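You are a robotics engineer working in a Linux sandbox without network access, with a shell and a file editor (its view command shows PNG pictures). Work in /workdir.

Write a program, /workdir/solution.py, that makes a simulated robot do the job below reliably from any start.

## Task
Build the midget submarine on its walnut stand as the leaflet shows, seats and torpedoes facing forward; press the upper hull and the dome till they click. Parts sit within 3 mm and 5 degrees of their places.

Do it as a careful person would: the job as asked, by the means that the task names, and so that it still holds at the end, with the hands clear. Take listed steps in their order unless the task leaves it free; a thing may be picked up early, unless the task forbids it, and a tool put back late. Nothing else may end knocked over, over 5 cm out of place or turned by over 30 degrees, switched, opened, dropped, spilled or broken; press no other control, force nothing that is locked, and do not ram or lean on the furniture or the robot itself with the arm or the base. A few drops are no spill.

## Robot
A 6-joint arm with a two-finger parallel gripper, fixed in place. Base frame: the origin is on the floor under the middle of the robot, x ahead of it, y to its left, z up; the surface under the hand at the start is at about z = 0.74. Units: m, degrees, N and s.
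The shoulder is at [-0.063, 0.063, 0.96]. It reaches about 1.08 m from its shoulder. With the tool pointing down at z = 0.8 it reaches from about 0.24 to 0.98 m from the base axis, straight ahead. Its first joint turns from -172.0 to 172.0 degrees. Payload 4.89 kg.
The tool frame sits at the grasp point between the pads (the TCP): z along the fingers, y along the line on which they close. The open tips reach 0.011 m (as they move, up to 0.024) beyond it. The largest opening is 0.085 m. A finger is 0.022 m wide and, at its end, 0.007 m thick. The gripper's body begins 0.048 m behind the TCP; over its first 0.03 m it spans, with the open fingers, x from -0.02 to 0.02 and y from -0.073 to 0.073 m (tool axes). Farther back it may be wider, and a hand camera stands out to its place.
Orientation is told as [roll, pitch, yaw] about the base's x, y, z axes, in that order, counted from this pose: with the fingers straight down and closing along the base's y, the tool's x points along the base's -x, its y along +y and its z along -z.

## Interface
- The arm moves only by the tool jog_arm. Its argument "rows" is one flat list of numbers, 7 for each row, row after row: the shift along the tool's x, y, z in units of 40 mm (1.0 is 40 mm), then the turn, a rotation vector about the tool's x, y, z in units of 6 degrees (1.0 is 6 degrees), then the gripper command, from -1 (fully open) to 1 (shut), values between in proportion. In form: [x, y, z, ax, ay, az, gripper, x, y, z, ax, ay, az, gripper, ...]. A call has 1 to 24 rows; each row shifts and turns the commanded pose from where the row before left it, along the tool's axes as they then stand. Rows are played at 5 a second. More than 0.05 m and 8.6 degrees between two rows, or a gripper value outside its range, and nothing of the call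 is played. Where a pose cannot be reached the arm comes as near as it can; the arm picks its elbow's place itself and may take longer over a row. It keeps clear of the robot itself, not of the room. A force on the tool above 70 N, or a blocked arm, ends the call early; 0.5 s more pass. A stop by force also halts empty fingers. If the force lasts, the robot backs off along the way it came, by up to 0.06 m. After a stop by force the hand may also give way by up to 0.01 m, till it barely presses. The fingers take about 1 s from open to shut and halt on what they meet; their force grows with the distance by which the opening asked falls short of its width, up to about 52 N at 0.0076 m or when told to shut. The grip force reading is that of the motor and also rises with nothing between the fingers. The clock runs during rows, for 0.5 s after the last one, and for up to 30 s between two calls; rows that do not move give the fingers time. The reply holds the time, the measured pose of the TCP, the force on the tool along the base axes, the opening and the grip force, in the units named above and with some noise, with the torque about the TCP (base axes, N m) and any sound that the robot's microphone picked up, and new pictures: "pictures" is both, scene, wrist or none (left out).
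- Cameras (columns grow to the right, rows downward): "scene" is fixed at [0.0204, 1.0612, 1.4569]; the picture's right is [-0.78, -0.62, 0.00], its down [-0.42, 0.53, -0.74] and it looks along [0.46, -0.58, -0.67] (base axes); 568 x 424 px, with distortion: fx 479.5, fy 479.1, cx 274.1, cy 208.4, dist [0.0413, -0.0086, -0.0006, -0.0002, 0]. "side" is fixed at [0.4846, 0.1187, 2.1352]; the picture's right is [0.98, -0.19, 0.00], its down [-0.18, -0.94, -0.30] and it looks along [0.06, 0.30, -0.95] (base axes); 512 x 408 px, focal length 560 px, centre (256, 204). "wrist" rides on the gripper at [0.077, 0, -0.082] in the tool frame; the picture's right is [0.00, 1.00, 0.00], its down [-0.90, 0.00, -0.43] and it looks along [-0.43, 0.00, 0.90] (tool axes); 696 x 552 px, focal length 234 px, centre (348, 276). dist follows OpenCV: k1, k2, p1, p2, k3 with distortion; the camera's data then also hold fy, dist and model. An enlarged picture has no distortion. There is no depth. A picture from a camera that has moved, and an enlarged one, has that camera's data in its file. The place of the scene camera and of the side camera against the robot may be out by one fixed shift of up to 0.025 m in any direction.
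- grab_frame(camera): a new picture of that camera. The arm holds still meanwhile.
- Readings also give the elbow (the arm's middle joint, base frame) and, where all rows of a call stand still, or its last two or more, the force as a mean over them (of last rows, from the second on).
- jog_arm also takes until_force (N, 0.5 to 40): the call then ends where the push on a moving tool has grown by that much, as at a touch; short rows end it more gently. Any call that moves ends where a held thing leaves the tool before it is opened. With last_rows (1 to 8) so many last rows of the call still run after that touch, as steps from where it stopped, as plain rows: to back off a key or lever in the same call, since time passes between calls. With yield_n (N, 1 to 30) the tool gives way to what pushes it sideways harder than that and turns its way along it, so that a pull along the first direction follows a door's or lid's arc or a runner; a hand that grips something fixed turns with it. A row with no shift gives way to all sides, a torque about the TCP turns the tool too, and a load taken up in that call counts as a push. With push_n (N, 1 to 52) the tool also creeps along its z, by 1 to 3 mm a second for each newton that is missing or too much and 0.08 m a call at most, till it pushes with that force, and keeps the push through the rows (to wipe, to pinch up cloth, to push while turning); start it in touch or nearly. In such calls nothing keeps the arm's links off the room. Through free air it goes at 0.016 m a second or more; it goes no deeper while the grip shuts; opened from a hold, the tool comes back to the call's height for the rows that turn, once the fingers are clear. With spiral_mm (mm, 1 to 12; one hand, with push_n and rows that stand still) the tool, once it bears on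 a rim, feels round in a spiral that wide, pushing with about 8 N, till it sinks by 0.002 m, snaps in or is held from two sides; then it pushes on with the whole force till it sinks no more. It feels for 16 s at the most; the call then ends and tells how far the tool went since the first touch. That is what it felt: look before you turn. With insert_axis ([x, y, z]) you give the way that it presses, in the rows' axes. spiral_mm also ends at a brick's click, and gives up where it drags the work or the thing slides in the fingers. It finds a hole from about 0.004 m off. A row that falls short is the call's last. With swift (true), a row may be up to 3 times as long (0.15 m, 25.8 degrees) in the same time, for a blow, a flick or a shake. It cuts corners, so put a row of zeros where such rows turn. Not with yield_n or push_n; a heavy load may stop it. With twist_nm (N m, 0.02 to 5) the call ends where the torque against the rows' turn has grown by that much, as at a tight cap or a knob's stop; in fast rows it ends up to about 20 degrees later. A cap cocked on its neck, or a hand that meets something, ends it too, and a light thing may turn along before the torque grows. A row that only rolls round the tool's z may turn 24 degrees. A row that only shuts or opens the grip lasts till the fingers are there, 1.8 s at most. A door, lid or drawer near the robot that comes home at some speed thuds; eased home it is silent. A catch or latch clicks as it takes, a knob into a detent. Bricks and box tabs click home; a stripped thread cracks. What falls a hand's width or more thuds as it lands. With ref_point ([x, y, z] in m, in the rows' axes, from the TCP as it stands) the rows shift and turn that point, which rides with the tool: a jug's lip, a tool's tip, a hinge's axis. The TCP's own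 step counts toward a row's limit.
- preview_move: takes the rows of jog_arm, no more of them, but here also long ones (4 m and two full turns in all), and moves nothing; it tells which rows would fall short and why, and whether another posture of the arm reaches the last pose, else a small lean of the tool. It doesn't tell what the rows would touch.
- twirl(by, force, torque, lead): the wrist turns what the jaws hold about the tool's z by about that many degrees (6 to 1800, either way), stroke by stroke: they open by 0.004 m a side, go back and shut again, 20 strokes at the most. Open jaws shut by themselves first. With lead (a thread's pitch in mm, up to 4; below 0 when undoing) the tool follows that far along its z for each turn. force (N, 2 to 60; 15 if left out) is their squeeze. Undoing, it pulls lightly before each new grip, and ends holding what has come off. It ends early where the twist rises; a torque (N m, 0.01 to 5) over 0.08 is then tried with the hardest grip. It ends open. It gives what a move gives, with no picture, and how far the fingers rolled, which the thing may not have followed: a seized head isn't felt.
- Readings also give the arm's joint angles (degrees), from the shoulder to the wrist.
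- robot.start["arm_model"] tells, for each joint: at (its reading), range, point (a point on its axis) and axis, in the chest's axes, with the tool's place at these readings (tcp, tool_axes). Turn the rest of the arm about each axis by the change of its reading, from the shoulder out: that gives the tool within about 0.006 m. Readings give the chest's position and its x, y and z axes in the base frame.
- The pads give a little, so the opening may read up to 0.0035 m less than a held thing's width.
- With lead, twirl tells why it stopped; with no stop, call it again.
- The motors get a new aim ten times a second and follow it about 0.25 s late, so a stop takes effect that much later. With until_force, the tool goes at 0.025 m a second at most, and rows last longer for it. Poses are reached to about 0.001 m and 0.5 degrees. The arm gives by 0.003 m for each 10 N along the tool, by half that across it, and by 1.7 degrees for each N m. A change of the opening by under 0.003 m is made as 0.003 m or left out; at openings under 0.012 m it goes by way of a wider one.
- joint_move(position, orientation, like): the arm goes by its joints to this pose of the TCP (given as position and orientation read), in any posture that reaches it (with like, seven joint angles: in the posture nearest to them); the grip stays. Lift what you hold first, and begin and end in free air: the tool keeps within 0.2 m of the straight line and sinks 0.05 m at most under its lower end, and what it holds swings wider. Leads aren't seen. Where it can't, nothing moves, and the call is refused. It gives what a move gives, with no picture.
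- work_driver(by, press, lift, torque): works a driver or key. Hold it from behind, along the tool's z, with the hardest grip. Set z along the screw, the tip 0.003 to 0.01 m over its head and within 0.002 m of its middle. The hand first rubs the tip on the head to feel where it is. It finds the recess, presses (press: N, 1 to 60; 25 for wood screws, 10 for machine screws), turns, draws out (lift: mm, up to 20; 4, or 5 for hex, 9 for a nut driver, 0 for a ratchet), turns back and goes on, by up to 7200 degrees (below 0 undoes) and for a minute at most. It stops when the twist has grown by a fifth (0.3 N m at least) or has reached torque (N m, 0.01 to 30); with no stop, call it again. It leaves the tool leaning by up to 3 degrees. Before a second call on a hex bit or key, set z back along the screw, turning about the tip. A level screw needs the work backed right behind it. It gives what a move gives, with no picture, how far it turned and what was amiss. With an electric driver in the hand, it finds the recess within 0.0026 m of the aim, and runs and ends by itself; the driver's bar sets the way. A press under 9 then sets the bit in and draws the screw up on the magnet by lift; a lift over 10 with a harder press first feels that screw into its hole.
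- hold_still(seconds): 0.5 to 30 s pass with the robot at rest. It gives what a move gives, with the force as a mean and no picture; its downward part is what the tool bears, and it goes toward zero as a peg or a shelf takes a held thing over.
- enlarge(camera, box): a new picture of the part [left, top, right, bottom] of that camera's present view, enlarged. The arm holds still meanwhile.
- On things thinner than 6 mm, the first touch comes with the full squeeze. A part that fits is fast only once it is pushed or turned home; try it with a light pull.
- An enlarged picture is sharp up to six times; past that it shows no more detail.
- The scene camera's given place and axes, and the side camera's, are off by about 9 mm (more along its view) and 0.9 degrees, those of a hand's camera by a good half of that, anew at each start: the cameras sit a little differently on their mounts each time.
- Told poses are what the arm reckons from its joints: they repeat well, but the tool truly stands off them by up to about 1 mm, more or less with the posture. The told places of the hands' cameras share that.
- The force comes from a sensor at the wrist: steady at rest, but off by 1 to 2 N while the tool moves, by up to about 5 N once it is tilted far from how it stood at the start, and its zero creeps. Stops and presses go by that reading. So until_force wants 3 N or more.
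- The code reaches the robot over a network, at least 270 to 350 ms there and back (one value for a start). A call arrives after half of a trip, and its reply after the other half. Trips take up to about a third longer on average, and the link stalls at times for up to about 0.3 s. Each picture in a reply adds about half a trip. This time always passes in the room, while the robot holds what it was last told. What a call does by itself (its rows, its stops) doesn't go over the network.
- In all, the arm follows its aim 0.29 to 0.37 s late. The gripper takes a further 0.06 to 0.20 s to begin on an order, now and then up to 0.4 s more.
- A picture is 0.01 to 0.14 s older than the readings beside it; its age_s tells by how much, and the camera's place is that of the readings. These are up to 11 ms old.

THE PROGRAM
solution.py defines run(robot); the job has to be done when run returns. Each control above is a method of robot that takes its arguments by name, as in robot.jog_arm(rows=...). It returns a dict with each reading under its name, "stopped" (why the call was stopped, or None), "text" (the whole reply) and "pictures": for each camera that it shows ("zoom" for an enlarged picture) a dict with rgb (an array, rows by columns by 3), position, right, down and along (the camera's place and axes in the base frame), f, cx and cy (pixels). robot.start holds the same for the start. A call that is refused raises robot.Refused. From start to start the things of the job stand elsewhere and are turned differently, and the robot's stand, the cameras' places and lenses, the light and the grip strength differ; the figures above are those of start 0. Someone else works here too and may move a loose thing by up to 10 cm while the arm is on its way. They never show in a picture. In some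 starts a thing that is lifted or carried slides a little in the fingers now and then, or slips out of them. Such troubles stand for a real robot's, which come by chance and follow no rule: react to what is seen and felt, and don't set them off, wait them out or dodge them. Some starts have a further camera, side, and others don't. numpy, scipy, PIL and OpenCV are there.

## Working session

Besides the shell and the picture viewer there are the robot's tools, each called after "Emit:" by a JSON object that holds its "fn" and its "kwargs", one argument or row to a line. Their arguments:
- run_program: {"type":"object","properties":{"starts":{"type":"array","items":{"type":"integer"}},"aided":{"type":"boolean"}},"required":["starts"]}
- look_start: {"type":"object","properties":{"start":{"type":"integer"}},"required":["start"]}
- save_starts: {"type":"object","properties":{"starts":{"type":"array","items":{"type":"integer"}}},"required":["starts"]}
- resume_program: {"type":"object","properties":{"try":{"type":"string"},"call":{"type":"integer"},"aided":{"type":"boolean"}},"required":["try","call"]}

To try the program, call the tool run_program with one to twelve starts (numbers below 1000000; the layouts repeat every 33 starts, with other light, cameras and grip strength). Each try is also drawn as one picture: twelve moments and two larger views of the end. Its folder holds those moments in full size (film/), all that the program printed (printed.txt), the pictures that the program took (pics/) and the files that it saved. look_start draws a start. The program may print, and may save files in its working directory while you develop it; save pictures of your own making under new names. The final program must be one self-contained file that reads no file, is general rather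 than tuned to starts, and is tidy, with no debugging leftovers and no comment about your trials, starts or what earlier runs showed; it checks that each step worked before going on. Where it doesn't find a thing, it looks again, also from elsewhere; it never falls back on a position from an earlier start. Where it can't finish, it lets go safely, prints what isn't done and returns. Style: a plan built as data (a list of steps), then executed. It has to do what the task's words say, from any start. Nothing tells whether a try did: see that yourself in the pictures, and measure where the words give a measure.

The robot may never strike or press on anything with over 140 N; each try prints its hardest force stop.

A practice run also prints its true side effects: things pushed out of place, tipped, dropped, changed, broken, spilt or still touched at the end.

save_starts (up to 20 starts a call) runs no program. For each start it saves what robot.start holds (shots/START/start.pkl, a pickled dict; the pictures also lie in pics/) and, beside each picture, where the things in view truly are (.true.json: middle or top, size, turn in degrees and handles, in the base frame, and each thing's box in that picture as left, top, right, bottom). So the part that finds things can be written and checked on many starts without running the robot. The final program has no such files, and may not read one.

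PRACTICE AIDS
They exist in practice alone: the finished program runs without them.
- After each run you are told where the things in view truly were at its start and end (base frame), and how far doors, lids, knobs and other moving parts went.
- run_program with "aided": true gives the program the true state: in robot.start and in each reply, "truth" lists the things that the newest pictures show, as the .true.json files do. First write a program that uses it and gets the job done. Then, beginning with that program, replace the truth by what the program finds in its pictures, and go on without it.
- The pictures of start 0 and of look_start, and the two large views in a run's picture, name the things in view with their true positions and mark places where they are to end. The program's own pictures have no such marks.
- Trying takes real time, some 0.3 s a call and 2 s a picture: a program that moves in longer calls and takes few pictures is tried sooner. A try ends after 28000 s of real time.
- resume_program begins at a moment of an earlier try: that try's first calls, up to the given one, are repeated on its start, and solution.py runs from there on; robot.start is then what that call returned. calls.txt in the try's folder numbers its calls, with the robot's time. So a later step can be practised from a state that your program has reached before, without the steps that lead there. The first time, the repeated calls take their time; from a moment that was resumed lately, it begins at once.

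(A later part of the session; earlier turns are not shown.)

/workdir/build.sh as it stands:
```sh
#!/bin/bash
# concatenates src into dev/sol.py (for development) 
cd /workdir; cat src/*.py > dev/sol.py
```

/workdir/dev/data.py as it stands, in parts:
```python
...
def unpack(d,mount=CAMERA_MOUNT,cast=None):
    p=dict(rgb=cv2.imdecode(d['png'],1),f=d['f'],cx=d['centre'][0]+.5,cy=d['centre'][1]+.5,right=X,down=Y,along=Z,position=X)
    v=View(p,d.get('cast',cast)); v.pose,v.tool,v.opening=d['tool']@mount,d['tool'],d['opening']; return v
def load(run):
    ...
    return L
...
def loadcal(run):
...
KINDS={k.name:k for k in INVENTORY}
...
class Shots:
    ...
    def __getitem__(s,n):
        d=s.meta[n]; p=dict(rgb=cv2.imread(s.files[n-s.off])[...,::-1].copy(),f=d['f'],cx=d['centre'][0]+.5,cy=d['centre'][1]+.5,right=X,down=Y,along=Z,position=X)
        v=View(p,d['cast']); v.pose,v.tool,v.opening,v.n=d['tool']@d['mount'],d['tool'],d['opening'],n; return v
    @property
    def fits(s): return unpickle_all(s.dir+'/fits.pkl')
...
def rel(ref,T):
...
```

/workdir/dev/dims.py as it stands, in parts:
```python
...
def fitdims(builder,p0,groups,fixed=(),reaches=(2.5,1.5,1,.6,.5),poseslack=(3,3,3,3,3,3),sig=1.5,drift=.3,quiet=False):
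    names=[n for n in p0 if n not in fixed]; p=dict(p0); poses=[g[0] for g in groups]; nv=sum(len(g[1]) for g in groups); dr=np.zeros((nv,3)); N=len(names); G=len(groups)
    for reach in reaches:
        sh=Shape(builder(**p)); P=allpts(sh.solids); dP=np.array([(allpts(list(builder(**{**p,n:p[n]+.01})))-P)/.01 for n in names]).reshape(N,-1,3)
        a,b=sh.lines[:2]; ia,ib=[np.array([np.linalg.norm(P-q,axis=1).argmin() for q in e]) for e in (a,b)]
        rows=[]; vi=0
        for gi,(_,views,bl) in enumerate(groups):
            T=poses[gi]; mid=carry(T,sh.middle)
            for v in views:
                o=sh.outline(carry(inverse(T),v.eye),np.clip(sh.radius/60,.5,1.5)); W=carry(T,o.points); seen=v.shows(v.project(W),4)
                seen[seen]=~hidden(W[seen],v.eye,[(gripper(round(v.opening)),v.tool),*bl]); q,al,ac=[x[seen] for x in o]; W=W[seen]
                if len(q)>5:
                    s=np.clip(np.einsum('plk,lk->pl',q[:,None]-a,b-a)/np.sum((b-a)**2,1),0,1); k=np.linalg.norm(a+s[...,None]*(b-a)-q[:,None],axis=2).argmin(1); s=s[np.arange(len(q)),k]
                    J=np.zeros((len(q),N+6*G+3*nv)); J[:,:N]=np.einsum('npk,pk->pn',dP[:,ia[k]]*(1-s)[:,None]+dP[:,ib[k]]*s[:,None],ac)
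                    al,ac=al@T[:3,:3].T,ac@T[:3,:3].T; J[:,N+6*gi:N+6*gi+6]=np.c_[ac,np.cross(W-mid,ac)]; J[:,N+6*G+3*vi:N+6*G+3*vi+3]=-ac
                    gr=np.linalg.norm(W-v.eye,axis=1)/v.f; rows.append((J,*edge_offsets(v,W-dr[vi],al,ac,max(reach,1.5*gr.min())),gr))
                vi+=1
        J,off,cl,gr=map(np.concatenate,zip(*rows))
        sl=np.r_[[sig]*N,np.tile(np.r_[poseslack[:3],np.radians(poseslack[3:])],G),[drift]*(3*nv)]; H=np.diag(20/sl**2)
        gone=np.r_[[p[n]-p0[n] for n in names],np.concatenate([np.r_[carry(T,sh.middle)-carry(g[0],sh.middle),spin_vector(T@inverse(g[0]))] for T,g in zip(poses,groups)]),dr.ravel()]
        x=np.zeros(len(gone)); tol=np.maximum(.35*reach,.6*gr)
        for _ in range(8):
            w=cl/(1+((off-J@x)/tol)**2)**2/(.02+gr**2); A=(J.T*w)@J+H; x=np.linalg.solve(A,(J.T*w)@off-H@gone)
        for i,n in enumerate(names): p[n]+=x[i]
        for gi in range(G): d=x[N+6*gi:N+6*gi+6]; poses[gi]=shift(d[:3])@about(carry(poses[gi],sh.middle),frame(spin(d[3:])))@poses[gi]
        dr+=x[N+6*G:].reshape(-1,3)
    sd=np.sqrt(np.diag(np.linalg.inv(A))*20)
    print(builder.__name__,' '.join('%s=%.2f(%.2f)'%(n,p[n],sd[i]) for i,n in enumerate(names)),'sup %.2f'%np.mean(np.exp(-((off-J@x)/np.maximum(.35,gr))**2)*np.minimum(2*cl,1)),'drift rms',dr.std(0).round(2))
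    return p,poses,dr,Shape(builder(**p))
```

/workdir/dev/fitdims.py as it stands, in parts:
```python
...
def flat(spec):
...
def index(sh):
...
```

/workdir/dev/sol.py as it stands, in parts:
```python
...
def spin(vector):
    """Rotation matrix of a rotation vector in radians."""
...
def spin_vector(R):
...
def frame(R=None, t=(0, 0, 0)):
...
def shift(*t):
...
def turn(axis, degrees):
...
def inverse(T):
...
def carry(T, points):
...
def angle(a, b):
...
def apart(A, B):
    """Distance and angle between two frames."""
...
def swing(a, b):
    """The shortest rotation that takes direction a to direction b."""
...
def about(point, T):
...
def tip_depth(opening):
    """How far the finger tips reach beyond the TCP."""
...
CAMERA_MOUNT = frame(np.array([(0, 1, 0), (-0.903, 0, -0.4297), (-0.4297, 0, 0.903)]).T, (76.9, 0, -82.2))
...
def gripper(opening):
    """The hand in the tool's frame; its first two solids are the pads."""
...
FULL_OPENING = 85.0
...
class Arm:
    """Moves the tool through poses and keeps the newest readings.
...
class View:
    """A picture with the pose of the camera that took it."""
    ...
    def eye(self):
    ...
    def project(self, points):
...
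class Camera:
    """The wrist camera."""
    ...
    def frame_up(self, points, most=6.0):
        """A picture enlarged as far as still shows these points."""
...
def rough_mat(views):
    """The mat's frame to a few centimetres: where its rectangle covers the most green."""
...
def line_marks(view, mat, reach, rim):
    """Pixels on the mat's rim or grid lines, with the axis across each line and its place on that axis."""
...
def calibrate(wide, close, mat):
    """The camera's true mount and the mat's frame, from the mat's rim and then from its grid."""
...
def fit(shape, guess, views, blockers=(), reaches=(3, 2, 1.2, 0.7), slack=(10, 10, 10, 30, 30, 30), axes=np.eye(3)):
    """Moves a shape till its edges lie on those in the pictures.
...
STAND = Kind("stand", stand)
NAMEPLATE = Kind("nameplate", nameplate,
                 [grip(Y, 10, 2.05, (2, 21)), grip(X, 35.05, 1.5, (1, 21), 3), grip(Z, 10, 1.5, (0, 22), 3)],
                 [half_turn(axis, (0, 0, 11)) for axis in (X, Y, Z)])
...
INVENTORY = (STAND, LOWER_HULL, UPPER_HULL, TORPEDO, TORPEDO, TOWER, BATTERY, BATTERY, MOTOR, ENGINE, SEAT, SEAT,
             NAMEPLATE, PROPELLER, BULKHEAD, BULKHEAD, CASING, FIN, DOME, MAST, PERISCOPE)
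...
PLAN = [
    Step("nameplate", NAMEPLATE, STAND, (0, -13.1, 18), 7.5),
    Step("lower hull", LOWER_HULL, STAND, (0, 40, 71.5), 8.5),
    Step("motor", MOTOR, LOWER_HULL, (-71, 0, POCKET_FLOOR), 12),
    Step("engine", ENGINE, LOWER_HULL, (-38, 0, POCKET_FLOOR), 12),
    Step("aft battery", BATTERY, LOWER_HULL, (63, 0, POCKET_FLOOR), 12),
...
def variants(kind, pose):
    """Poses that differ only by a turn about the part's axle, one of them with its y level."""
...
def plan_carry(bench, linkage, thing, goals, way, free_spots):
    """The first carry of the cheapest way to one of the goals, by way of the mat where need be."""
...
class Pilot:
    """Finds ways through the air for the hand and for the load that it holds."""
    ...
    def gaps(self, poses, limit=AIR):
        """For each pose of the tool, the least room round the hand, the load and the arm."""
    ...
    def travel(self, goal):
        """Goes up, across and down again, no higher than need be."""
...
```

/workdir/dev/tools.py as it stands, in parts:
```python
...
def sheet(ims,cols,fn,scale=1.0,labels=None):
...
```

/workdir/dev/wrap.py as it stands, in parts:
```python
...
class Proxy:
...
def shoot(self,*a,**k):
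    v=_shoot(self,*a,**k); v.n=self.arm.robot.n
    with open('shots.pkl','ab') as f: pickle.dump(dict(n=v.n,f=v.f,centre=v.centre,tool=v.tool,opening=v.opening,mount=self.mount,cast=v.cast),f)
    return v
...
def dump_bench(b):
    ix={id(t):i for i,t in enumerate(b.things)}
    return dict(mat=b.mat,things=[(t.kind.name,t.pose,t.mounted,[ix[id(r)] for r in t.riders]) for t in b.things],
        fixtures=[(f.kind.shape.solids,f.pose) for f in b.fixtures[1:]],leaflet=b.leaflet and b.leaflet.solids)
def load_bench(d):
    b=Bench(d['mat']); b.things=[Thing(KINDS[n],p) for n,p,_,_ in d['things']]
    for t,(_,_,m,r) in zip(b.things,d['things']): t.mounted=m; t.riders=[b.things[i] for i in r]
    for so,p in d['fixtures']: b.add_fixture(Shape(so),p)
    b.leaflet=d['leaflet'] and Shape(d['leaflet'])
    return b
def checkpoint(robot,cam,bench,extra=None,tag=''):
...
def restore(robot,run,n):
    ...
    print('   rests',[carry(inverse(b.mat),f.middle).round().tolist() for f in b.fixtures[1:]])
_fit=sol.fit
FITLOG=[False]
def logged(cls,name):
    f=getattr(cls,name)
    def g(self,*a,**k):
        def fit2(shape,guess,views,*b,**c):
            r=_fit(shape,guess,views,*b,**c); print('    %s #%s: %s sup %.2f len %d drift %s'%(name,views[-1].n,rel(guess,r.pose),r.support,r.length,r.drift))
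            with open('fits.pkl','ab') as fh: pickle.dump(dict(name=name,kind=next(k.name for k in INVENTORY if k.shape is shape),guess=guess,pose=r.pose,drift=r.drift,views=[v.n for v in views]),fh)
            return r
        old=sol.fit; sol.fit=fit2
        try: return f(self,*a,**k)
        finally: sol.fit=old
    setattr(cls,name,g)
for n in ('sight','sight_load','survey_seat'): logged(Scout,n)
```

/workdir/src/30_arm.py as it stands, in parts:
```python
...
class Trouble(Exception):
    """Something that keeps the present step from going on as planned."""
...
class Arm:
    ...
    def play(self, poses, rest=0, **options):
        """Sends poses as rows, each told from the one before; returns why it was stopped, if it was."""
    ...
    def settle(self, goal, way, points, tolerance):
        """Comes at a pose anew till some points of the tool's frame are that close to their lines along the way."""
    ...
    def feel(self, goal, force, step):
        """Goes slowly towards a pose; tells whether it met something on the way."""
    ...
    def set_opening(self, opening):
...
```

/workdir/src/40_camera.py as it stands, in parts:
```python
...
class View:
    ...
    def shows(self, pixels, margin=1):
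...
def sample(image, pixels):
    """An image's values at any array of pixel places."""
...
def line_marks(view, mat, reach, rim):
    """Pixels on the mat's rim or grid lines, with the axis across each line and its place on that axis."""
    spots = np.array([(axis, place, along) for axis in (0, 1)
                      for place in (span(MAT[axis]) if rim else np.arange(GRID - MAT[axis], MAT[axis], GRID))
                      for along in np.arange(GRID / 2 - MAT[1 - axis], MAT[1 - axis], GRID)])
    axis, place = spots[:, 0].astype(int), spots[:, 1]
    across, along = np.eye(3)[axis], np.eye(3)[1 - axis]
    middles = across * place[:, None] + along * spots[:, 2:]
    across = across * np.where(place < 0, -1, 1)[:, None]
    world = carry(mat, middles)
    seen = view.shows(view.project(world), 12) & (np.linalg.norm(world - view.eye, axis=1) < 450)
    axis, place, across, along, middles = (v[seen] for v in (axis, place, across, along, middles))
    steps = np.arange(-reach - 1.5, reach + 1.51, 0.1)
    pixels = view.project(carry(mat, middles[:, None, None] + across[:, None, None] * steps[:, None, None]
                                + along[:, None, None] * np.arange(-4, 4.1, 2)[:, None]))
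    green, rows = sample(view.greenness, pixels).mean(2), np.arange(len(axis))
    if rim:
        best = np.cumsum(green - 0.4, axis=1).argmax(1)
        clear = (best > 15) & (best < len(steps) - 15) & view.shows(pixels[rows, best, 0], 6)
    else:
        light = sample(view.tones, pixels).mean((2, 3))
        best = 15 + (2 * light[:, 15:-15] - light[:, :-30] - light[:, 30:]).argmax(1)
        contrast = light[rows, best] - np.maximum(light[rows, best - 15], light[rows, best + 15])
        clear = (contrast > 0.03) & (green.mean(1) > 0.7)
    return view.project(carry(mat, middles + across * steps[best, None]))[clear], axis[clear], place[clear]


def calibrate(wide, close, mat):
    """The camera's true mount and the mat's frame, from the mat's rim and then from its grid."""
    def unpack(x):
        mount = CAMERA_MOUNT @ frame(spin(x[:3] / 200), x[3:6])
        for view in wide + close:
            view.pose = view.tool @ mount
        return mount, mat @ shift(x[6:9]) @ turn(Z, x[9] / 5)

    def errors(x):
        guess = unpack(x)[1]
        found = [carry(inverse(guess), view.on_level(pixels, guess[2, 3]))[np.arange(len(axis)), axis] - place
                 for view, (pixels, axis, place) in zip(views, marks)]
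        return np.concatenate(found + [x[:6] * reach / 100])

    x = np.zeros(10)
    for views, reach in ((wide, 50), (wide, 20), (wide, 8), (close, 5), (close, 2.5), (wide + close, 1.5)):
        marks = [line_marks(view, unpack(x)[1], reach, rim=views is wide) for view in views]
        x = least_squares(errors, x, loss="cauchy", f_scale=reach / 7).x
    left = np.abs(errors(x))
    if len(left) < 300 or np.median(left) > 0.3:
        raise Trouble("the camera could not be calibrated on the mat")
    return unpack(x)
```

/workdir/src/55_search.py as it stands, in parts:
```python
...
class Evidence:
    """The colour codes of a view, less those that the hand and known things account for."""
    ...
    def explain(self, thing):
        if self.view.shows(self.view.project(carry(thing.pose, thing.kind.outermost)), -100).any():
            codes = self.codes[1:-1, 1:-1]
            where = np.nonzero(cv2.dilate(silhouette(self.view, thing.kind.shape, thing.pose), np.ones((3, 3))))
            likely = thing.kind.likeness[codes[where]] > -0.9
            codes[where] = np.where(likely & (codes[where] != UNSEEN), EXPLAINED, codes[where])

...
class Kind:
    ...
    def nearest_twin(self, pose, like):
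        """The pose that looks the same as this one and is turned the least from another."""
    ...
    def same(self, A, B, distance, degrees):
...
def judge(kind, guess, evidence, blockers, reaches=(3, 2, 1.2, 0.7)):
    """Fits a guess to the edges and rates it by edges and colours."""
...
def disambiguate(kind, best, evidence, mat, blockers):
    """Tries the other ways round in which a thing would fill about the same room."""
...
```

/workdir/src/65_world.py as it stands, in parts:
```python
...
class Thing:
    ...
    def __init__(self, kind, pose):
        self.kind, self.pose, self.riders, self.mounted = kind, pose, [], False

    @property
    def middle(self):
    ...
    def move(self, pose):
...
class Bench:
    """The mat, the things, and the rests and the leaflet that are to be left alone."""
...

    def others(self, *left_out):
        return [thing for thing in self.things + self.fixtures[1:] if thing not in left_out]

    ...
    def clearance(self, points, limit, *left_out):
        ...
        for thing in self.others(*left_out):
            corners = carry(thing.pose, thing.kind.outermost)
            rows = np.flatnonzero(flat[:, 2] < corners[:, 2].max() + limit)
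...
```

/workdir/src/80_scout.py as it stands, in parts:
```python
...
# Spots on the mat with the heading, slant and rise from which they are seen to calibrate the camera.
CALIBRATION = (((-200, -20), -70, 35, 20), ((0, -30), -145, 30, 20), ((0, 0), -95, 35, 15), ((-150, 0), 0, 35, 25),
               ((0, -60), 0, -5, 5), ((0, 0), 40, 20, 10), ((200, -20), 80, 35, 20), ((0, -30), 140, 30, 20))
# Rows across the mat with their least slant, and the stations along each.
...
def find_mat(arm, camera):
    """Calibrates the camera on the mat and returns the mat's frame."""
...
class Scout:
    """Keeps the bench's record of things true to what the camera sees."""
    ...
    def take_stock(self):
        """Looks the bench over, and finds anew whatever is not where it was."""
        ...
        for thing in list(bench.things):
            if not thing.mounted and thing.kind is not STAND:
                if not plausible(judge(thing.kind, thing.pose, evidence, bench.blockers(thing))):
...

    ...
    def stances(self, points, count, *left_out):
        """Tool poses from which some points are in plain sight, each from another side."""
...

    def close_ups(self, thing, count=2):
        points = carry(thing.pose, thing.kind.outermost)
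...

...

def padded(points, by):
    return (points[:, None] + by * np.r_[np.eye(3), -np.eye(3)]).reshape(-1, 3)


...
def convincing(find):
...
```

```bash
cd /workdir; python - <<'E'
def sub(fn,a,b,n=1):
    s=open(fn).read(); assert a in s,(fn,a); open(fn,'w').write(s.replace(a,b) if n==0 else s.replace(a,b,n))
s=open('src/80_scout.py').read()
s=s[:s.index('    def close_ups(')]+'''    def close_ups(self, points, count, *left_out):
        views = []
        if not self.arm.load:
            self.arm.asked = FULL_OPENING
        for pose in self.stances(points, count, *left_out):
            self.pilot.travel(pose)
            views.append(self.camera.frame_up(padded(points, 14)))
        return views

    def examine(self, thing):
        """Measures a loose thing from close by."""
        bench, views = self.bench, self.close_ups(thing.points, 2, thing)
        known, blockers = [other for other in bench.things if other is not thing], bench.blockers(thing)
        evidence = [Evidence(view, known) for view in views]
        find = disambiguate(thing.kind, judge(thing.kind, thing.pose, evidence, blockers), evidence, bench.mat, blockers)
        if not convincing(find):
            raise Trouble(f"the {thing.kind.name} is not where it was")
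        thing.move(thing.kind.nearest_twin(find.pose, thing.pose))

    def measure(self, thing, views, reaches=(3, 2, 1.2, 0.7)):
        """Fits a thing of the assembly from where it is thought to be; the stand is taken to lie flat."""
        guess, slack = thing.pose, (3, 3, 3, 3, 3, 3)
        if thing.kind is STAND:
            guess, slack = about(thing.middle, swing(thing.pose[:3, 2], Z)) @ thing.pose, (3, 3, 1, 0.001, 0.001, 3)
        found = fit(thing.kind.shape, guess, views, self.bench.blockers(thing), reaches, slack)
        if found.support < 0.4:
            raise Trouble(f"the {thing.kind.name} is not where it should be")
        return found.pose

    def survey(self, thing):
        """Measures a thing of the assembly from all round."""
        thing.move(self.measure(thing, self.close_ups(thing.points, 3, thing, *thing.riders)))

    def sight(self, thing, points):
        """Places a thing, and all that is joined to it, as it lies from where the hand now is."""
        view = self.camera.frame_up(points)
        found = fit(thing.kind.shape, thing.pose, [view], self.bench.blockers(thing), (2.5, 1.5, 1, 0.7),
                    (0.6, 0.6, 0.15, 0.01, 0.01, 0.5))
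        if found.support < 0.35 or not thing.kind.same(found.pose, thing.pose, 2.5, 3):
            raise Trouble(f"the {thing.kind.name} is not where it was")
        thing.root.move(found.pose @ inverse(thing.pose) @ thing.root.pose)

    def sight_load(self):
        """Measures how the load sits between the fingers."""
        arm, kind = self.arm, self.arm.load.kind
        view = self.camera.frame_up(padded(carry(arm.load_pose, kind.outermost), 8))
        view.screens.pop()
        found = fit(kind.shape, arm.load_pose, [view], (), (2.5, 1.5, 1, 0.6), (0.5, 0.5, 0.1, 0.1, 0.5, 0.1), arm.pose[:3, :3])
        if found.support < 0.4:
            raise Trouble(f"the {kind.name} has shifted in the fingers")
        arm.hold = inverse(found.pose) @ arm.pose


'''+s[s.index('def padded('):]
open('src/80_scout.py','w').write(s)
sub('src/65_world.py','''        self.kind, self.pose, self.riders, self.mounted = kind, pose, [], False

''','''        self.kind, self.pose, self.riders, self.carrier = kind, pose, [], None

    @property
    def root(self):
        return self.carrier.root if self.carrier else self

    @property
    def points(self):
        return carry(self.pose, self.kind.outermost)

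''')
sub('src/80_scout.py','if not thing.mounted and thing.kind is not STAND:','if thing.root.kind is not STAND:')
sub('src/65_world.py','''    def others(self''','''    def one(self, kind):
        return next((thing for thing in self.things if thing.kind is kind), None)

    def others(self''')
sub('src/65_world.py','corners = carry(thing.pose, thing.kind.outermost)','corners = thing.points')
sub('src/55_search.py','self.view.project(carry(thing.pose, thing.kind.outermost))','self.view.project(thing.points)')
# dev helpers
sub('dev/wrap.py',"t.mounted,[ix","t.carrier is not None,[ix")
sub('dev/wrap.py',"t.mounted=m; t.riders=[b.things[i] for i in r]","t.riders=[b.things[i] for i in r]; [setattr(q,'carrier',t) for q in t.riders]")
sub('dev/wrap.py',"opening=v.opening,","opening=self.arm.opening,load=self.arm.load and (self.arm.load.kind.name,self.arm.load_pose),")
sub('dev/data.py',"v.pose,v.tool,v.opening,v.n=d['tool']@d['mount'],d['tool'],d['opening'],n; return v","v.pose,v.tool,v.opening,v.n=d['tool']@d['mount'],d['tool'],d['opening'],n\n        v.screens=[(gripper(round(v.opening)),v.tool)]+([(KINDS[d['load'][0]].shape,d['load'][1])] if d.get('load') else []); return v")
sub('dev/data.py',"d['tool']@mount,d['tool'],d['opening']; return v","d['tool']@mount,d['tool'],d['opening']; v.screens=[(gripper(round(v.opening)),v.tool)]; return v")
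sub('dev/dims.py',"[(gripper(round(v.opening)),v.tool),*bl]","[*v.screens,*bl]")
s=open('dev/wrap.py').read()
s=s[:s.index('_fit=sol.fit')]+'''_fit=sol.fit
def logged(cls,name):
    f=getattr(cls,name)
    def g(self,*a,**k):
        def fit2(shape,guess,views,*b,**c):
            r=_fit(shape,guess,views,*b,**c); kn=next((k.name for k in INVENTORY if k.shape is shape),'?'); print('    %s %s #%s: %s sup %.2f len %d'%(name,kn,views[-1].n,rel(guess,r.pose),r.support,r.length))
            with open('fits.pkl','ab') as fh: pickle.dump(dict(name=name,kind=kn,guess=guess,pose=r.pose,views=[v.n for v in views],bench=[(t.kind.name,t.pose) for t in self.bench.things]),fh)
            return r
        old=sol.fit; sol.fit=fit2
        try: return f(self,*a,**k)
        finally: sol.fit=old
    setattr(cls,name,g)
for n in ('sight','sight_load','measure'): logged(Scout,n)
'''
open('dev/wrap.py','w').write(s)
E
cat > src/85_hands.py <<'E'


# ---------------------------------------------------------------- taking and placing

HOVER = 32.0
SQUEEZE = 8.0
TOUCH = 5.0
TRIES = [0.55 * np.sqrt(k) * np.array([np.cos(2.4 * k), np.sin(2.4 * k), 0]) for k in range(12)]


class Fitter:
    """Takes parts and puts them in their places."""

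    def __init__(self, scout):
        self.scout, self.pilot, self.bench, self.arm = scout, scout.pilot, scout.bench, scout.arm

    def take(self, thing, plan):
        arm, back = self.arm, shift(0, 0, -HOVER)
        thing.pose, arm.asked = plan.source, plan.opening
        self.pilot.travel(thing.pose @ plan.hold @ back)
        self.scout.sight(thing, padded(thing.points, 10))
        tool = thing.pose @ plan.hold
        arm.settle(tool @ back, tool[:3, 2], np.zeros((1, 3)), min(0.9, (plan.opening - plan.width) / 6))
        if arm.feel(tool, TOUCH, 5):
            raise Trouble("the fingers met something on their way")
        arm.set_opening(plan.width - SQUEEZE)
        if not -2.5 < arm.opening - plan.width < 1.5:
            raise Trouble("the fingers did not close on it")
        off = inverse(tool) @ arm.pose
        self.bench.things.remove(thing)
        arm.load, arm.hold = thing, plan.hold @ shift(off[0, 3], 0, off[2, 3]) @ frame(spin(spin_vector(off) * Y))
        arm.move(shift(0, 0, 28) @ arm.aim, step=7)

    def stand_off(self, tool, way, least):
        """How far back along the way the hand and its load are clear of everything."""
        distances = least + np.arange(0, 60, 3.0)
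        clear = self.pilot.gaps(np.array([shift(-way * d) @ tool for d in distances]), 8) >= 7.5
        return distances[clear.argmax()]

    def insert(self, step, carrier, local):
        """Feels the load into its place, from a little to one side whenever it lands on the rim."""
        arm, corners = self.arm, self.arm.load.kind.outermost
        way = carrier.pose[:3, :3] @ step.way
        ahead = corners @ local[:3, :3].T @ step.way
        leading = corners[ahead > ahead.max() - step.depth - 0.5]
        back = shift(-way * self.stand_off(carrier.pose @ local @ arm.hold, way, step.depth + 7))
        self.pilot.travel(back @ carrier.pose @ local @ arm.hold)
        for k, offset in enumerate(TRIES):
            if k % 3 == 0:
                self.scout.sight_load()
                self.scout.sight(carrier, padded(carry(carrier.pose @ local, corners), 25))
            tool = shift(carry(swing(Z, way), offset)) @ carrier.pose @ local @ arm.hold
            arm.settle(back @ tool, way, carry(inverse(arm.hold), 0.6 * leading + 0.4 * leading.mean(0)),
                       0.35 + np.ptp(leading, axis=0).max() / 1200)
            arm.feel(shift(4 * way) @ tool, TOUCH, 1.5)
            if self.press(step, tool, way):
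                return
            arm.move(back @ tool, step=8)
        raise Trouble("it does not go into its place")

    def press(self, step, tool, way):
        return (tool[:3, 3] - self.arm.pose[:3, 3]) @ way < step.depth - 2.5

    def let_go(self, opening):
        arm, thing = self.arm, self.arm.load
        thing.pose, arm.load = arm.load_pose, None
        self.bench.things.append(thing)
        arm.set_opening(opening)
        arm.move(arm.aim @ shift(0, 0, -HOVER), step=8)
E
cat > src/90_build.py <<'E'


# ---------------------------------------------------------------- carrying out the plan

class Builder:
    """Works through the steps of the plan."""

    def __init__(self, scout):
        self.scout, self.fitter, self.bench, self.arm = scout, Fitter(scout), scout.bench, scout.arm

    def mount(self, step):
        bench, scout, fitter = self.bench, self.scout, self.fitter
        carrier = bench.one(step.carrier)
        place = carrier.pose @ shift(step.place)
        loose = [thing for thing in bench.things if thing.kind is step.kind and not thing.carrier]
        part = min(loose, key=lambda thing: apart(thing.pose, place)[0])
        scout.examine(part)
        goals = [goal for twin in (step.kind.twins if step.kind is not NAMEPLATE else [np.eye(4)]) for goal in variants(step.kind, place @ twin)]
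        plan = plan_carry(bench, self.arm.linkage, part, goals, place[:3, :3] @ step.way, lambda: [])
        local = inverse(carrier.pose) @ plan.goal
        fitter.take(part, plan)
        fitter.insert(step, carrier, local)
        fitter.let_go(plan.release)
        self.check(step, part, carrier, local)

    def check(self, step, part, carrier, local):
        views = self.scout.close_ups(padded(part.points, 8), 2, part)
        carrier.root.move(self.scout.measure(carrier, views) @ inverse(carrier.pose) @ carrier.root.pose)
        part.move(self.scout.measure(part, views))
        part.carrier = carrier
        carrier.riders.append(part)
E
./build.sh
cat > solution.py <<'E'
import sys; sys.path.insert(0,'/workdir/dev')
from wrap import *
RUN,CALL,FIRST,LAST=None,0,0,10
MAXF={'nameplate':45,'lower hull':45,'upper hull':48,'dome':48}
class B(Builder):
    def check(s,step,part,carrier,local):
        s.fitter.local=local
        try: Builder.check(s,step,part,carrier,local)
        finally: print('  RESULT',step.label,rel(carrier.pose@local,part.pose))
class F(Fitter):
    def take(s,thing,plan):
        print(thing.kind.name,'cost %.1f w %.1f open %d/%d tilt %d'%(plan.cost,plan.width,plan.opening,plan.release,angle((plan.goal@plan.hold)[:3,2],-Z)),'tip',carry(plan.hold,(0,0,tip_depth(plan.width))),'axis',plan.hold[:3,1].round())
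        Fitter.take(s,thing,plan); print('  op %.1f'%s.arm.opening)
    def press(s,step,tool,way):
        arm=s.arm; where=lambda:rel(tool@inverse(arm.hold),arm.load_pose)
        print('  in',where())
        if not Fitter.press(s,step,tool,way): return False
        f0=arm.force; out=[]
        for k in range(22):
            arm.play([shift(way*1.5)@arm.aim],2); d=(tool[:3,3]-arm.pose[:3,3])@way; f=-(arm.force-f0)@way; out.append('%.1f:%.0f'%(d,f))
            if f>MAXF.get(step.label,25): break
        print('  push',' '.join(out),where()); out=[]; n=0
        for k in range(14):
            arm.play([shift(-way*(max(f/3,1)))@arm.aim],2); d=(tool[:3,3]-arm.pose[:3,3])@way; f=-(arm.force-f0)@way; out.append('%.1f:%.0f'%(d,f)); n+=f<1.5
            if f<-3 or n>3: break
        print('  pull',' '.join(out))
        arm.feel(shift(way*6)@tool,8,1); print('  again',where())
        s.scout.sight_load()
        return True
def run(robot):
    if RUN: robot,arm,cam,bench,_=restore(robot,RUN,CALL); scout=Scout(cam,Pilot(arm,bench))
    else:
        robot=Proxy(robot); arm=Arm(robot); cam=Camera(arm); bench=Bench(find_mat(arm,cam)); scout=Scout(cam,Pilot(arm,bench))
        m9=pickle.load(open('/workdir/dev/cal9.pkl','rb')); print('mount',cam.mount[:3,3]-m9[0][:3,3],rel(m9[0],cam.mount),'mat',rel(m9[1],bench.mat))
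        scout.take_stock(); scout.survey(bench.one(STAND)); print('stand',rel(bench.mat,bench.one(STAND).pose)); checkpoint(robot,cam,bench)
    b=B(scout); b.fitter=F(scout)
    try:
        for step in PLAN[FIRST:LAST]:
            b.mount(step); checkpoint(robot,cam,bench,tag=step.label)
    except Exception: traceback.print_exc(file=sys.stdout)
    print('.\n'*900)
E
```

```text
(no output)
```

Emit:
{"fn": "run_program", "kwargs": {
  "starts": [9]
}}

```text
start 9: the program crashed; ended at 33 s after 24 calls; force stops 0; side effects: none; picture: runs/018_start9/film.png
truly, at the start (base frame, m): lower hull middle [0.376, 0.564, 0.77], turned -45.0 degrees; blue electric motor middle [0.4, 0.676, 0.764], turned -134.0 degrees; green diesel engine middle [0.479, 0.726, 0.764], turned 146.0 degrees; cream bulkhead middle [0.518, 0.793, 0.766], turned -45.0 degrees; crew seat middle [0.5, 0.678, 0.764], turned 112.0 degrees; red battery bank middle [0.449, 0.62, 0.762], turned 144.0 degrees; cream bulkhead middle [0.468, 0.843, 0.766], turned -45.0 degrees; crew seat middle [0.458, 0.783, 0.764], turned -176.0 degrees; red battery bank middle [0.371, 0.795, 0.762], turned 43.0 degrees; conning tower middle [0.827, 0.239, 0.769], turned -141.0 degrees; silver periscope middle [0.85, 0.355, 0.785], turned -45.0 degrees; black air mast middle [0.791, 0.436, 0.772], turned 35.0 degrees; bow casing middle [0.696, 0.346, 0.756], turned -47.0 degrees; tail fin middle [0.752, 0.293, 0.767], turned 44.0 degrees; ring propeller middle [0.613, 0.421, 0.764], turned 41.0 degrees; red-nosed torpedo middle [0.619, 0.692, 0.765], turned -45.0 degrees
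truly, at the end (base frame, m): lower hull middle [0.376, 0.564, 0.77], turned -45.0 degrees; blue electric motor middle [0.4, 0.676, 0.764], turned -134.0 degrees; green diesel engine middle [0.479, 0.726, 0.764], turned 146.0 degrees; cream bulkhead middle [0.518, 0.793, 0.766], turned -45.0 degrees; crew seat middle [0.5, 0.678, 0.764], turned 112.0 degrees; red battery bank middle [0.449, 0.62, 0.762], turned 144.0 degrees; cream bulkhead middle [0.468, 0.843, 0.766], turned -45.0 degrees; crew seat middle [0.458, 0.783, 0.764], turned -176.0 degrees; red battery bank middle [0.371, 0.795, 0.762], turned 43.0 degrees; conning tower middle [0.827, 0.239, 0.769], turned -141.0 degrees; silver periscope middle [0.85, 0.355, 0.785], turned -45.0 degrees; black air mast middle [0.791, 0.436, 0.772], turned 35.0 degrees; bow casing middle [0.696, 0.346, 0.756], turned -47.0 degrees; tail fin middle [0.752, 0.293, 0.767], turned 44.0 degrees; ring propeller middle [0.613, 0.421, 0.764], turned 41.0 degrees; red-nosed torpedo middle [0.619, 0.692, 0.765], turned -45.0 degrees
Traceback (most recent call last):
  File "solution.py", line 33, in run
    robot=Proxy(robot); arm=Arm(robot); cam=Camera(arm); bench=Bench(find_mat(arm,cam)); scout=Scout(cam,Pilot(arm,bench))
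                                                                     ~~~~~~~~^^^^^^^^^
  File "/workdir/dev/sol.py", line 1615, in find_mat
    camera.mount, mat = calibrate(wide, close, mat)
                        ~~~~~~~~~^^^^^^^^^^^^^^^^^^
  File "/workdir/dev/sol.py", line 803, in calibrate
    raise Trouble("the camera could not be calibrated on the mat")
sol.Trouble: the camera could not be calibrated on the mat
```

```bash
cd /workdir; cat > dev/t_cal.py <<'E'
import sys; sys.path.insert(0,'/workdir/dev')
from data import *
import sol
m9=pickle.load(open('/workdir/dev/cal9.pkl','rb'))
S=Shots('018'); V=[S[n] for n in sorted(S.meta)][:16]; wide,close=V[::2],V[1::2]
st=pickle.load(open('runs/009_start9/start.pkl','rb'))
mat=rough_mat([View(p) for p in st['pictures'].values()]); print('rough',rel(m9[1],mat))
ls=sol.least_squares
def ls2(f,x,**k):
    r=ls(f,x,**k); e=np.abs(f(r.x)); m=CAMERA_MOUNT@frame(spin(r.x[:3]/200),r.x[3:6]); print(len(e),'%.2f'%np.median(e),rel(m9[0],m),rel(m9[1],mat@shift(r.x[6:9])@turn(Z,r.x[9]/5))); return r
sol.least_squares=ls2
try: calibrate(wide,close,mat)
except Trouble as e: print(e)
ims=[]
for v in wide:
    im=v.rgb.copy(); px,ax,pl=line_marks(v,m9[1],8,True)
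    for q in px: cv2.circle(im,tuple(q.round().astype(int)),4,(255,0,255),-1)
    ims.append(im)
sheet(ims,4,'/tmp/a.png',.5)
E
python dev/t_cal.py
```

```text
rough t[-3.95  0.86  0.07] r[0.   0.   0.07]
250 2.10 t[  1.31  -3.48 -15.18] r[-0.47 -0.27  0.46] t[-17.44 -13.32 -11.03] r[ 0.    0.   -0.42]
239 1.31 t[ -1.28   0.53 -15.76] r[0.28 0.05 0.57] t[-22.06 -14.73 -12.2 ] r[ 0.    0.   -0.33]
235 0.78 t[  5.16  -0.55 -15.17] r[-0.02 -0.67  0.38] t[-22.2  -13.25 -11.75] r[ 0.    0.   -0.74]
833 2.35 t[  1.38   1.94 -11.06] r[ 0.62 -0.1   0.39] t[-21.74 -12.08 -12.67] r[ 0.    0.   -0.45]
511 1.07 t[ -1.26   1.54 -11.07] r[0.47 0.2  0.35] t[-21.2  -11.22 -11.49] r[ 0.    0.   -0.23]
750 0.85 t[ -0.76   1.45 -11.17] r[0.43 0.14 0.13] t[-21.19 -11.05 -11.32] r[ 0.   0.  -0.1]
the camera could not be calibrated on the mat
```

View /tmp/a.png

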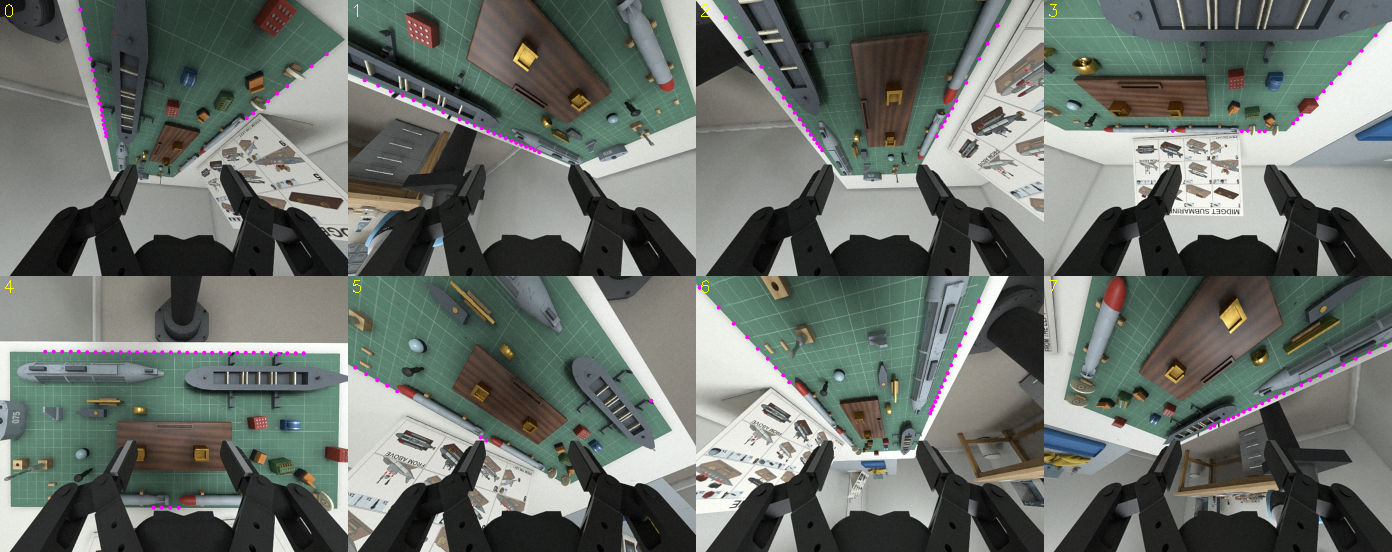

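```bash
cd /workdir; python - <<'E'
def sub(fn,a,b,n=1):
    s=open(fn).read(); assert a in s,(fn,a); open(fn,'w').write(s.replace(a,b) if n==0 else s.replace(a,b,n))
s=open('src/40_camera.py').read()
a=s.index('    steps = np.arange(-reach - 1.5'); b=s.index('def calibrate')
s=s[:a]+'''    band, width = (8.0, 20) if rim else (1.5, 15)
    steps = np.arange(-reach - band, reach + band + 0.01, band / width)
    pixels = view.project(carry(mat, middles[:, None, None] + across[:, None, None] * steps[:, None, None]
                                + along[:, None, None] * np.arange(-4, 4.1, 2)[:, None]))
    green, rows = sample(view.greenness, pixels).mean(2), np.arange(len(axis))
    if rim:
        inside, outside = (np.cumsum(shares, 1) / width for shares in (green, sample(view.whiteness, pixels).mean(2)))
        contrast = (inside[:, width:-width] - inside[:, :-2 * width]) * (outside[:, 2 * width:] - outside[:, width:-width])
        best = width + contrast.argmax(1)
        clear = (contrast.max(1) > 0.6) & view.shows(pixels[rows, best, 0], 6)
    else:
        light = sample(view.tones, pixels).mean((2, 3))
        best = width + (2 * light[:, width:-width] - light[:, :-2 * width] - light[:, 2 * width:]).argmax(1)
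        contrast = light[rows, best] - np.maximum(light[rows, best - width], light[rows, best + width])
        clear = (contrast > 0.03) & (green.mean(1) > 0.7)
    return view.project(carry(mat, middles + across * steps[best, None]))[clear], axis[clear], place[clear]


'''+s[b:]
s=s.replace('''    @property
    def colours(self):''','''    @property
    def whiteness(self):
        """One where the picture has the colour of the table, else zero."""
        red, blue, light = cv2.split(self.colours)
        return ((np.abs(red) < 0.06) & (np.abs(blue) < 0.06) & (light > 0.1)).astype(np.float32)

    @property
    def colours(self):''')
s=s.replace('''        return np.concatenate(found + [x[:6] * reach / 100])
''','''        return np.concatenate(found + [x[[0, 1, 2, 3, 4, 5, 8]] * reach / 100] * 8)
''')
open('src/40_camera.py','w').write(s)
sub('src/80_scout.py','''CALIBRATION = (((-200, -20), -70, 35, 20), ((0, -30), -145, 30, 20), ((0, 0), -95, 35, 15), ((-150, 0), 0, 35, 25),
               ((0, -60), 0, -5, 5), ((0, 0), 40, 20, 10), ((200, -20), 80, 35, 20), ((0, -30), 140, 30, 20))''','''CALIBRATION = (((-200, -20), -70, 35, 20), ((0, -30), -145, 30, 20), ((0, 0), -95, 35, 15), ((-280, 20), 0, 15, 10),
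               ((0, -60), 0, -5, 5), ((280, 20), 0, 15, 10), ((200, -20), 80, 35, 20), ((0, -30), 140, 30, 20))''')
E
./build.sh; python dev/t_cal.py; cat > dev/t_cal2.py <<'E'
import sys; sys.path.insert(0,'/workdir/dev')
from data import *
rng=np.random.default_rng(1)
for run in ('008_start2','008_start9','008_start10','008_start27'):
    L=loadcal(run)
    for k in range(4):
        for v in L['wide']+L['close']: v.pose=v.tool@CAMERA_MOUNT
        g=L['mat']@shift(*rng.uniform(-35,35,2),0)@turn(Z,rng.uniform(-3,3)); t=time.time()
        try: m,mat=calibrate(L['wide'],L['close'],g); print(run,rel(L['mount'],m),rel(L['mat'],mat),mat[2,3].round(1),'%.1fs'%(time.time()-t))
        except Trouble as e: print(run,e)
E
python dev/t_cal2.py
```

```text
rough t[-3.95  0.86  0.07] r[0.   0.   0.07]
270 0.42 t[ 0.84  0.88 -0.07] r[ 0.14 -0.09 -0.  ] t[-0.46  0.37 -0.76] r[0.   0.   0.02]
274 0.29 t[-0.1   0.02 -0.14] r[0.02 0.03 0.01] t[-0.39  0.29 -0.98] r[0.   0.   0.06]
275 0.31 t[-0.54 -0.08 -0.12] r[0.01 0.08 0.04] t[-0.36  0.21 -1.08] r[0.   0.   0.07]
1697 0.19 t[-0.42 -0.21 -0.1 ] r[-0.03  0.11 -0.06] t[-0.01 -0.05 -0.04] r[0.   0.   0.14]
1712 0.19 t[-0.41 -0.21 -0.13] r[-0.04  0.11 -0.05] t[-0.02 -0.07 -0.02] r[0.   0.   0.13]
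2978 0.18 t[-0.34 -0.2  -0.14] r[-0.02  0.11 -0.08] t[-0.02 -0.12 -0.08] r[0.   0.   0.13]
008_start2 t[-0.01 -0.09 -0.03] r[-0.01  0.    0.01] t[ 0.01 -0.02 -0.01] r[ 0.  0. -0.] 750.4 4.2s
008_start2 t[-0.   -0.1  -0.03] r[-0.01 -0.    0.01] t[ 0.01 -0.02 -0.01] r[ 0.    0.   -0.01] 750.4 4.2s
008_start2 t[-0.01 -0.08 -0.03] r[-0.01 -0.    0.01] t[ 0.01 -0.01 -0.01] r[ 0.  0. -0.] 750.4 4.3s
008_start2 t[-0.03 -0.1  -0.03] r[-0.01  0.    0.01] t[ 0.01 -0.02 -0.01] r[ 0.  0. -0.] 750.4 4.2s
008_start9 t[0.63 0.08 0.03] r[ 0.03 -0.1   0.03] t[-0.02  0.02 -0.11] r[ 0.    0.   -0.06] 750.3 4.0s
008_start9 t[0.6  0.06 0.03] r[ 0.03 -0.09  0.02] t[-0.02  0.01 -0.12] r[ 0.    0.   -0.06] 750.3 3.6s
008_start9 t[0.62 0.07 0.02] r[ 0.03 -0.1   0.03] t[-0.02  0.02 -0.12] r[ 0.    0.   -0.06] 750.3 3.7s
008_start9 t[0.64 0.06 0.03] r[ 0.03 -0.1   0.03] t[-0.02  0.01 -0.12] r[ 0.    0.   -0.06] 750.2 3.8s
008_start10 t[ 0.47 -0.13 -0.09] r[-0.02 -0.08 -0.01] t[ 0.02 -0.03 -0.1 ] r[ 0.    0.   -0.02] 750.3 4.1s
008_start10 t[ 0.46 -0.13 -0.09] r[-0.02 -0.08 -0.01] t[ 0.03 -0.04 -0.09] r[ 0.    0.   -0.02] 750.3 4.1s
008_start10 t[ 0.47 -0.14 -0.08] r[-0.02 -0.08 -0.01] t[ 0.02 -0.03 -0.1 ] r[ 0.    0.   -0.02] 750.3 4.0s
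008_start10 t[ 0.47 -0.15 -0.08] r[-0.02 -0.08 -0.01] t[ 0.02 -0.04 -0.1 ] r[ 0.    0.   -0.02] 750.3 4.0s
008_start27 t[ 0.07  0.04 -0.06] r[ 0.01 -0.01 -0.01] t[-0.02 -0.01  0.01] r[ 0.  0. -0.] 750.6 3.7s
008_start27 t[ 0.07  0.04 -0.05] r[ 0.01 -0.   -0.01] t[-0.02 -0.01  0.01] r[ 0.  0. -0.] 750.6 3.6s
008_start27 t[ 0.06  0.04 -0.06] r[ 0.01 -0.   -0.01] t[-0.02 -0.01  0.  ] r[ 0.  0. -0.] 750.6 3.6s
008_start27 t[ 0.05  0.02 -0.05] r[ 0.   -0.   -0.01] t[-0.02 -0.01 -0.01] r[ 0.  0. -0.] 750.6 3.6s
```

Emit:
{"fn": "run_program", "kwargs": {
  "starts": [9]
}}

```text
start 9: the program ran to its end; ended at 227 s after 125 calls; force stops 0; side effects: sub plate is still touched; picture: runs/019_start9/film.png
truly, at the start (base frame, m): lower hull middle [0.376, 0.564, 0.77], turned -45.0 degrees; blue electric motor middle [0.4, 0.676, 0.764], turned -134.0 degrees; green diesel engine middle [0.479, 0.726, 0.764], turned 146.0 degrees; cream bulkhead middle [0.518, 0.793, 0.766], turned -45.0 degrees; crew seat middle [0.5, 0.678, 0.764], turned 112.0 degrees; red battery bank middle [0.449, 0.62, 0.762], turned 144.0 degrees; cream bulkhead middle [0.468, 0.843, 0.766], turned -45.0 degrees; crew seat middle [0.458, 0.783, 0.764], turned -176.0 degrees; red battery bank middle [0.371, 0.795, 0.762], turned 43.0 degrees; conning tower middle [0.827, 0.239, 0.769], turned -141.0 degrees; silver periscope middle [0.85, 0.355, 0.785], turned -45.0 degrees; black air mast middle [0.791, 0.436, 0.772], turned 35.0 degrees; bow casing middle [0.696, 0.346, 0.756], turned -47.0 degrees; tail fin middle [0.752, 0.293, 0.767], turned 44.0 degrees; ring propeller middle [0.613, 0.421, 0.764], turned 41.0 degrees; red-nosed torpedo middle [0.619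, 0.692, 0.765], turned -45.0 degrees
truly, at the end (base frame, m): lower hull middle [0.376, 0.564, 0.77], turned -45.0 degrees; blue electric motor middle [0.4, 0.676, 0.764], turned -134.0 degrees; green diesel engine middle [0.479, 0.726, 0.764], turned 146.0 degrees; cream bulkhead middle [0.518, 0.793, 0.766], turned -45.0 degrees; crew seat middle [0.5, 0.678, 0.764], turned 112.0 degrees; red battery bank middle [0.449, 0.62, 0.762], turned 144.0 degrees; cream bulkhead middle [0.468, 0.843, 0.766], turned -45.0 degrees; crew seat middle [0.458, 0.783, 0.764], turned -176.0 degrees; red battery bank middle [0.371, 0.796, 0.762], turned 43.0 degrees; conning tower middle [0.827, 0.239, 0.769], turned -141.0 degrees; silver periscope middle [0.85, 0.355, 0.785], turned -45.0 degrees; black air mast middle [0.791, 0.436, 0.772], turned 35.0 degrees; bow casing middle [0.696, 0.346, 0.756], turned -47.0 degrees; tail fin middle [0.752, 0.293, 0.767], turned 44.0 degrees; ring propeller middle [0.613, 0.421, 0.764], turned 41.0 degrees; red-nosed torpedo middle [0.619, 0.692, 0.765], turned -45.0 degrees
1, -0.4, -44.9] F [-0.4, 0.8, 0.3] M [-0.11, -0.03, 0.01] op 0.004 40.4 | stopped in row 10: the force on the tool changed by as much as was asked; the commanded pose now lies on the row's line, as far along as the tool got []
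  in t[0.28 0.03 9.2 ] r[-0.1  -0.12  0.1 ]
Traceback (most recent call last):
  File "solution.py", line 39, in run
    b.mount(step); checkpoint(robot,cam,bench,tag=step.label)
    ~~~~~~~^^^^^^
  File "/workdir/dev/sol.py", line 1861, in mount
    fitter.insert(step, carrier, local)
    ~~~~~~~~~~~~~^^^^^^^^^^^^^^^^^^^^^^
  File "/workdir/dev/sol.py", line 1829, in insert
    raise Trouble("it does not go into its place")
sol.Trouble: it does not go into its place
.
.
.
.
.
.
.
.
.
.
.
.
.
.
.
.
.
.
.
.
.
.
.
.
.
.
.
.
.
.
.
.
.
.
.
.
.
.
.
.
.
.
.
.
.
.
.
.
.
.
.
.
.
.
.
.
.
.
.
.
.
.
.
.
.
.
.
.
.
.
.
.
.
.
.
.
.
.
.
.
.
.
.
.
.
.
.
.
.
.
.
.
.
.
.
.
.
.
.
.
.
.
.
.
.
.
.
.
.
.
.
.
.
.
.
.
.
.
.
.
.
.
.
.
.
.
.
.
.
.
.
.
.
.
.
.
.
.
.
.
.
.
.
.
.
.
.
.
.
.
.
.
.
.
.
.
.
.
.
.
.
.
.
.
.
.
.
.
.
.
.
.
.
.
.
.
.
.
.
.
.
.
.
.
.
.
.
.
.
.
.
.
.
.
.
.
.
.
.
.
.
.
.
.
.
.
.
.
.
.
.
.
.
.
.
.
.
.
.
.
.
.
.
.
.
.
.
.
.
.
.
.
.
.
.
.
.
.
.
.
.
.
.
.
.
.
.
.
.
.
.
.
.
.
.
.
.
.
.
.
.
.
.
.
.
.
.
.
.
.
.
.
.
.
.
.
.
.
.
.
.
.
.
.
.
.
.
.
.
.
.
.
.
.
.
.
.
.
.
.
.
.
.
.
.
.
.
.
.
.
.
.
.
.
.
.
.
.
.
.
.
.
.
.
.
.
.
.
.
.
.
.
.
.
.
.
.
.
.
.
.
.
.
.
.
.
.
.
.
.
.
.
.
.
.
.
.
.
.
.
.
.
.
.
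.
.
.
.
.
.
.
.
.
.
.
.
.
.
.
.
.
.
.
.
.
.
.
.
.
.
.
.
.
.
.
.
.
.
.
.
.
.
.
.
.
.
.
.
.
.
.
.
.
.
.
.
.
.
.
.
.
.
.
.
.
.
.
.
.
.
.
.
.
.
.
.
.
.
.
.
.
.
.
.
.
.
.
.
.
.
.
.
.
.
.
.
.
.
.
.
.
.
.
.
.
.
.
.
.
.
.
.
.
.
.
.
.
.
.
.
.
.
.
.
.
.
.
.
.
.
.
.
.
.
.
.
.
.
.
.
.
.
.
.
.
.
.
.
.
.
.
.
.
.
.
.
.
.
.
.
.
.
.
.
.
.
.
.
.
.
.
.
.
.
.
.
.
.
.
.
.
.
.
.
.
.
.
.
.
.
.
.
.
.
.
.
.
.
.
.
.
.
.
.
.
.
.
.
.
.
.
.
.
.
.
.
.
.
.
.
.
.
.
.
.
.
.
.
.
.
.
.
.
.
.
.
.
.
.
.
.
.
.
.
.
.
.
.
.
.
.
.
.
.
.
.
.
.
.
.
.
.
.
.
.
.
.
.
.
.
.
.
.
.
.
.
.
.
.
.
.
.
.
.
.
.
.
.
.
.
.
.
.
.
.
.
.
.
.
.
.
.
.
.
.
.
.
.
.
.
.
.
.
.
.
.
.
.
.
.
.
.
.
.
.
.
.
.
.
.
.
.
.
.
.
.
.
.
.
.
.
.
.
.
.
.
.
.
.
.
.
.
.
.
.
.
.
.
.
.
.
.
.
.
.
.
.
.
.
.
.
.
.
.
.
.
.
.
.
.
.
.
.
.
.
.
.
.
.
.
.
.
.
.
.
.
.
.
.
.
.
.
.
.
.
.
.
.
.
.
.
.
.
.
.
.
.
.
.
.
.
.
.
.
.
.
.
.
.
.
.
.
.
.
.
.
.
.
.
.
.
.
.
.
.
.
.
.
.
.
.
.
.
.
.
.
.
.
.
.
.
.
.
.
.
.
.
.
.
.
.
.
.
.
.
.
.
.
.
.
.
.
.
.
.
.
.
.
.
.
.
.
.
.
.
.
.
.
.
.
.
.
.
.
.
.
.
.
.
.
.
.
.
.
.
.
.
.
.
.
.
.
.
.
.
.
.
.
.
.
.
.
.
.
.
.
.
.
.
.
```

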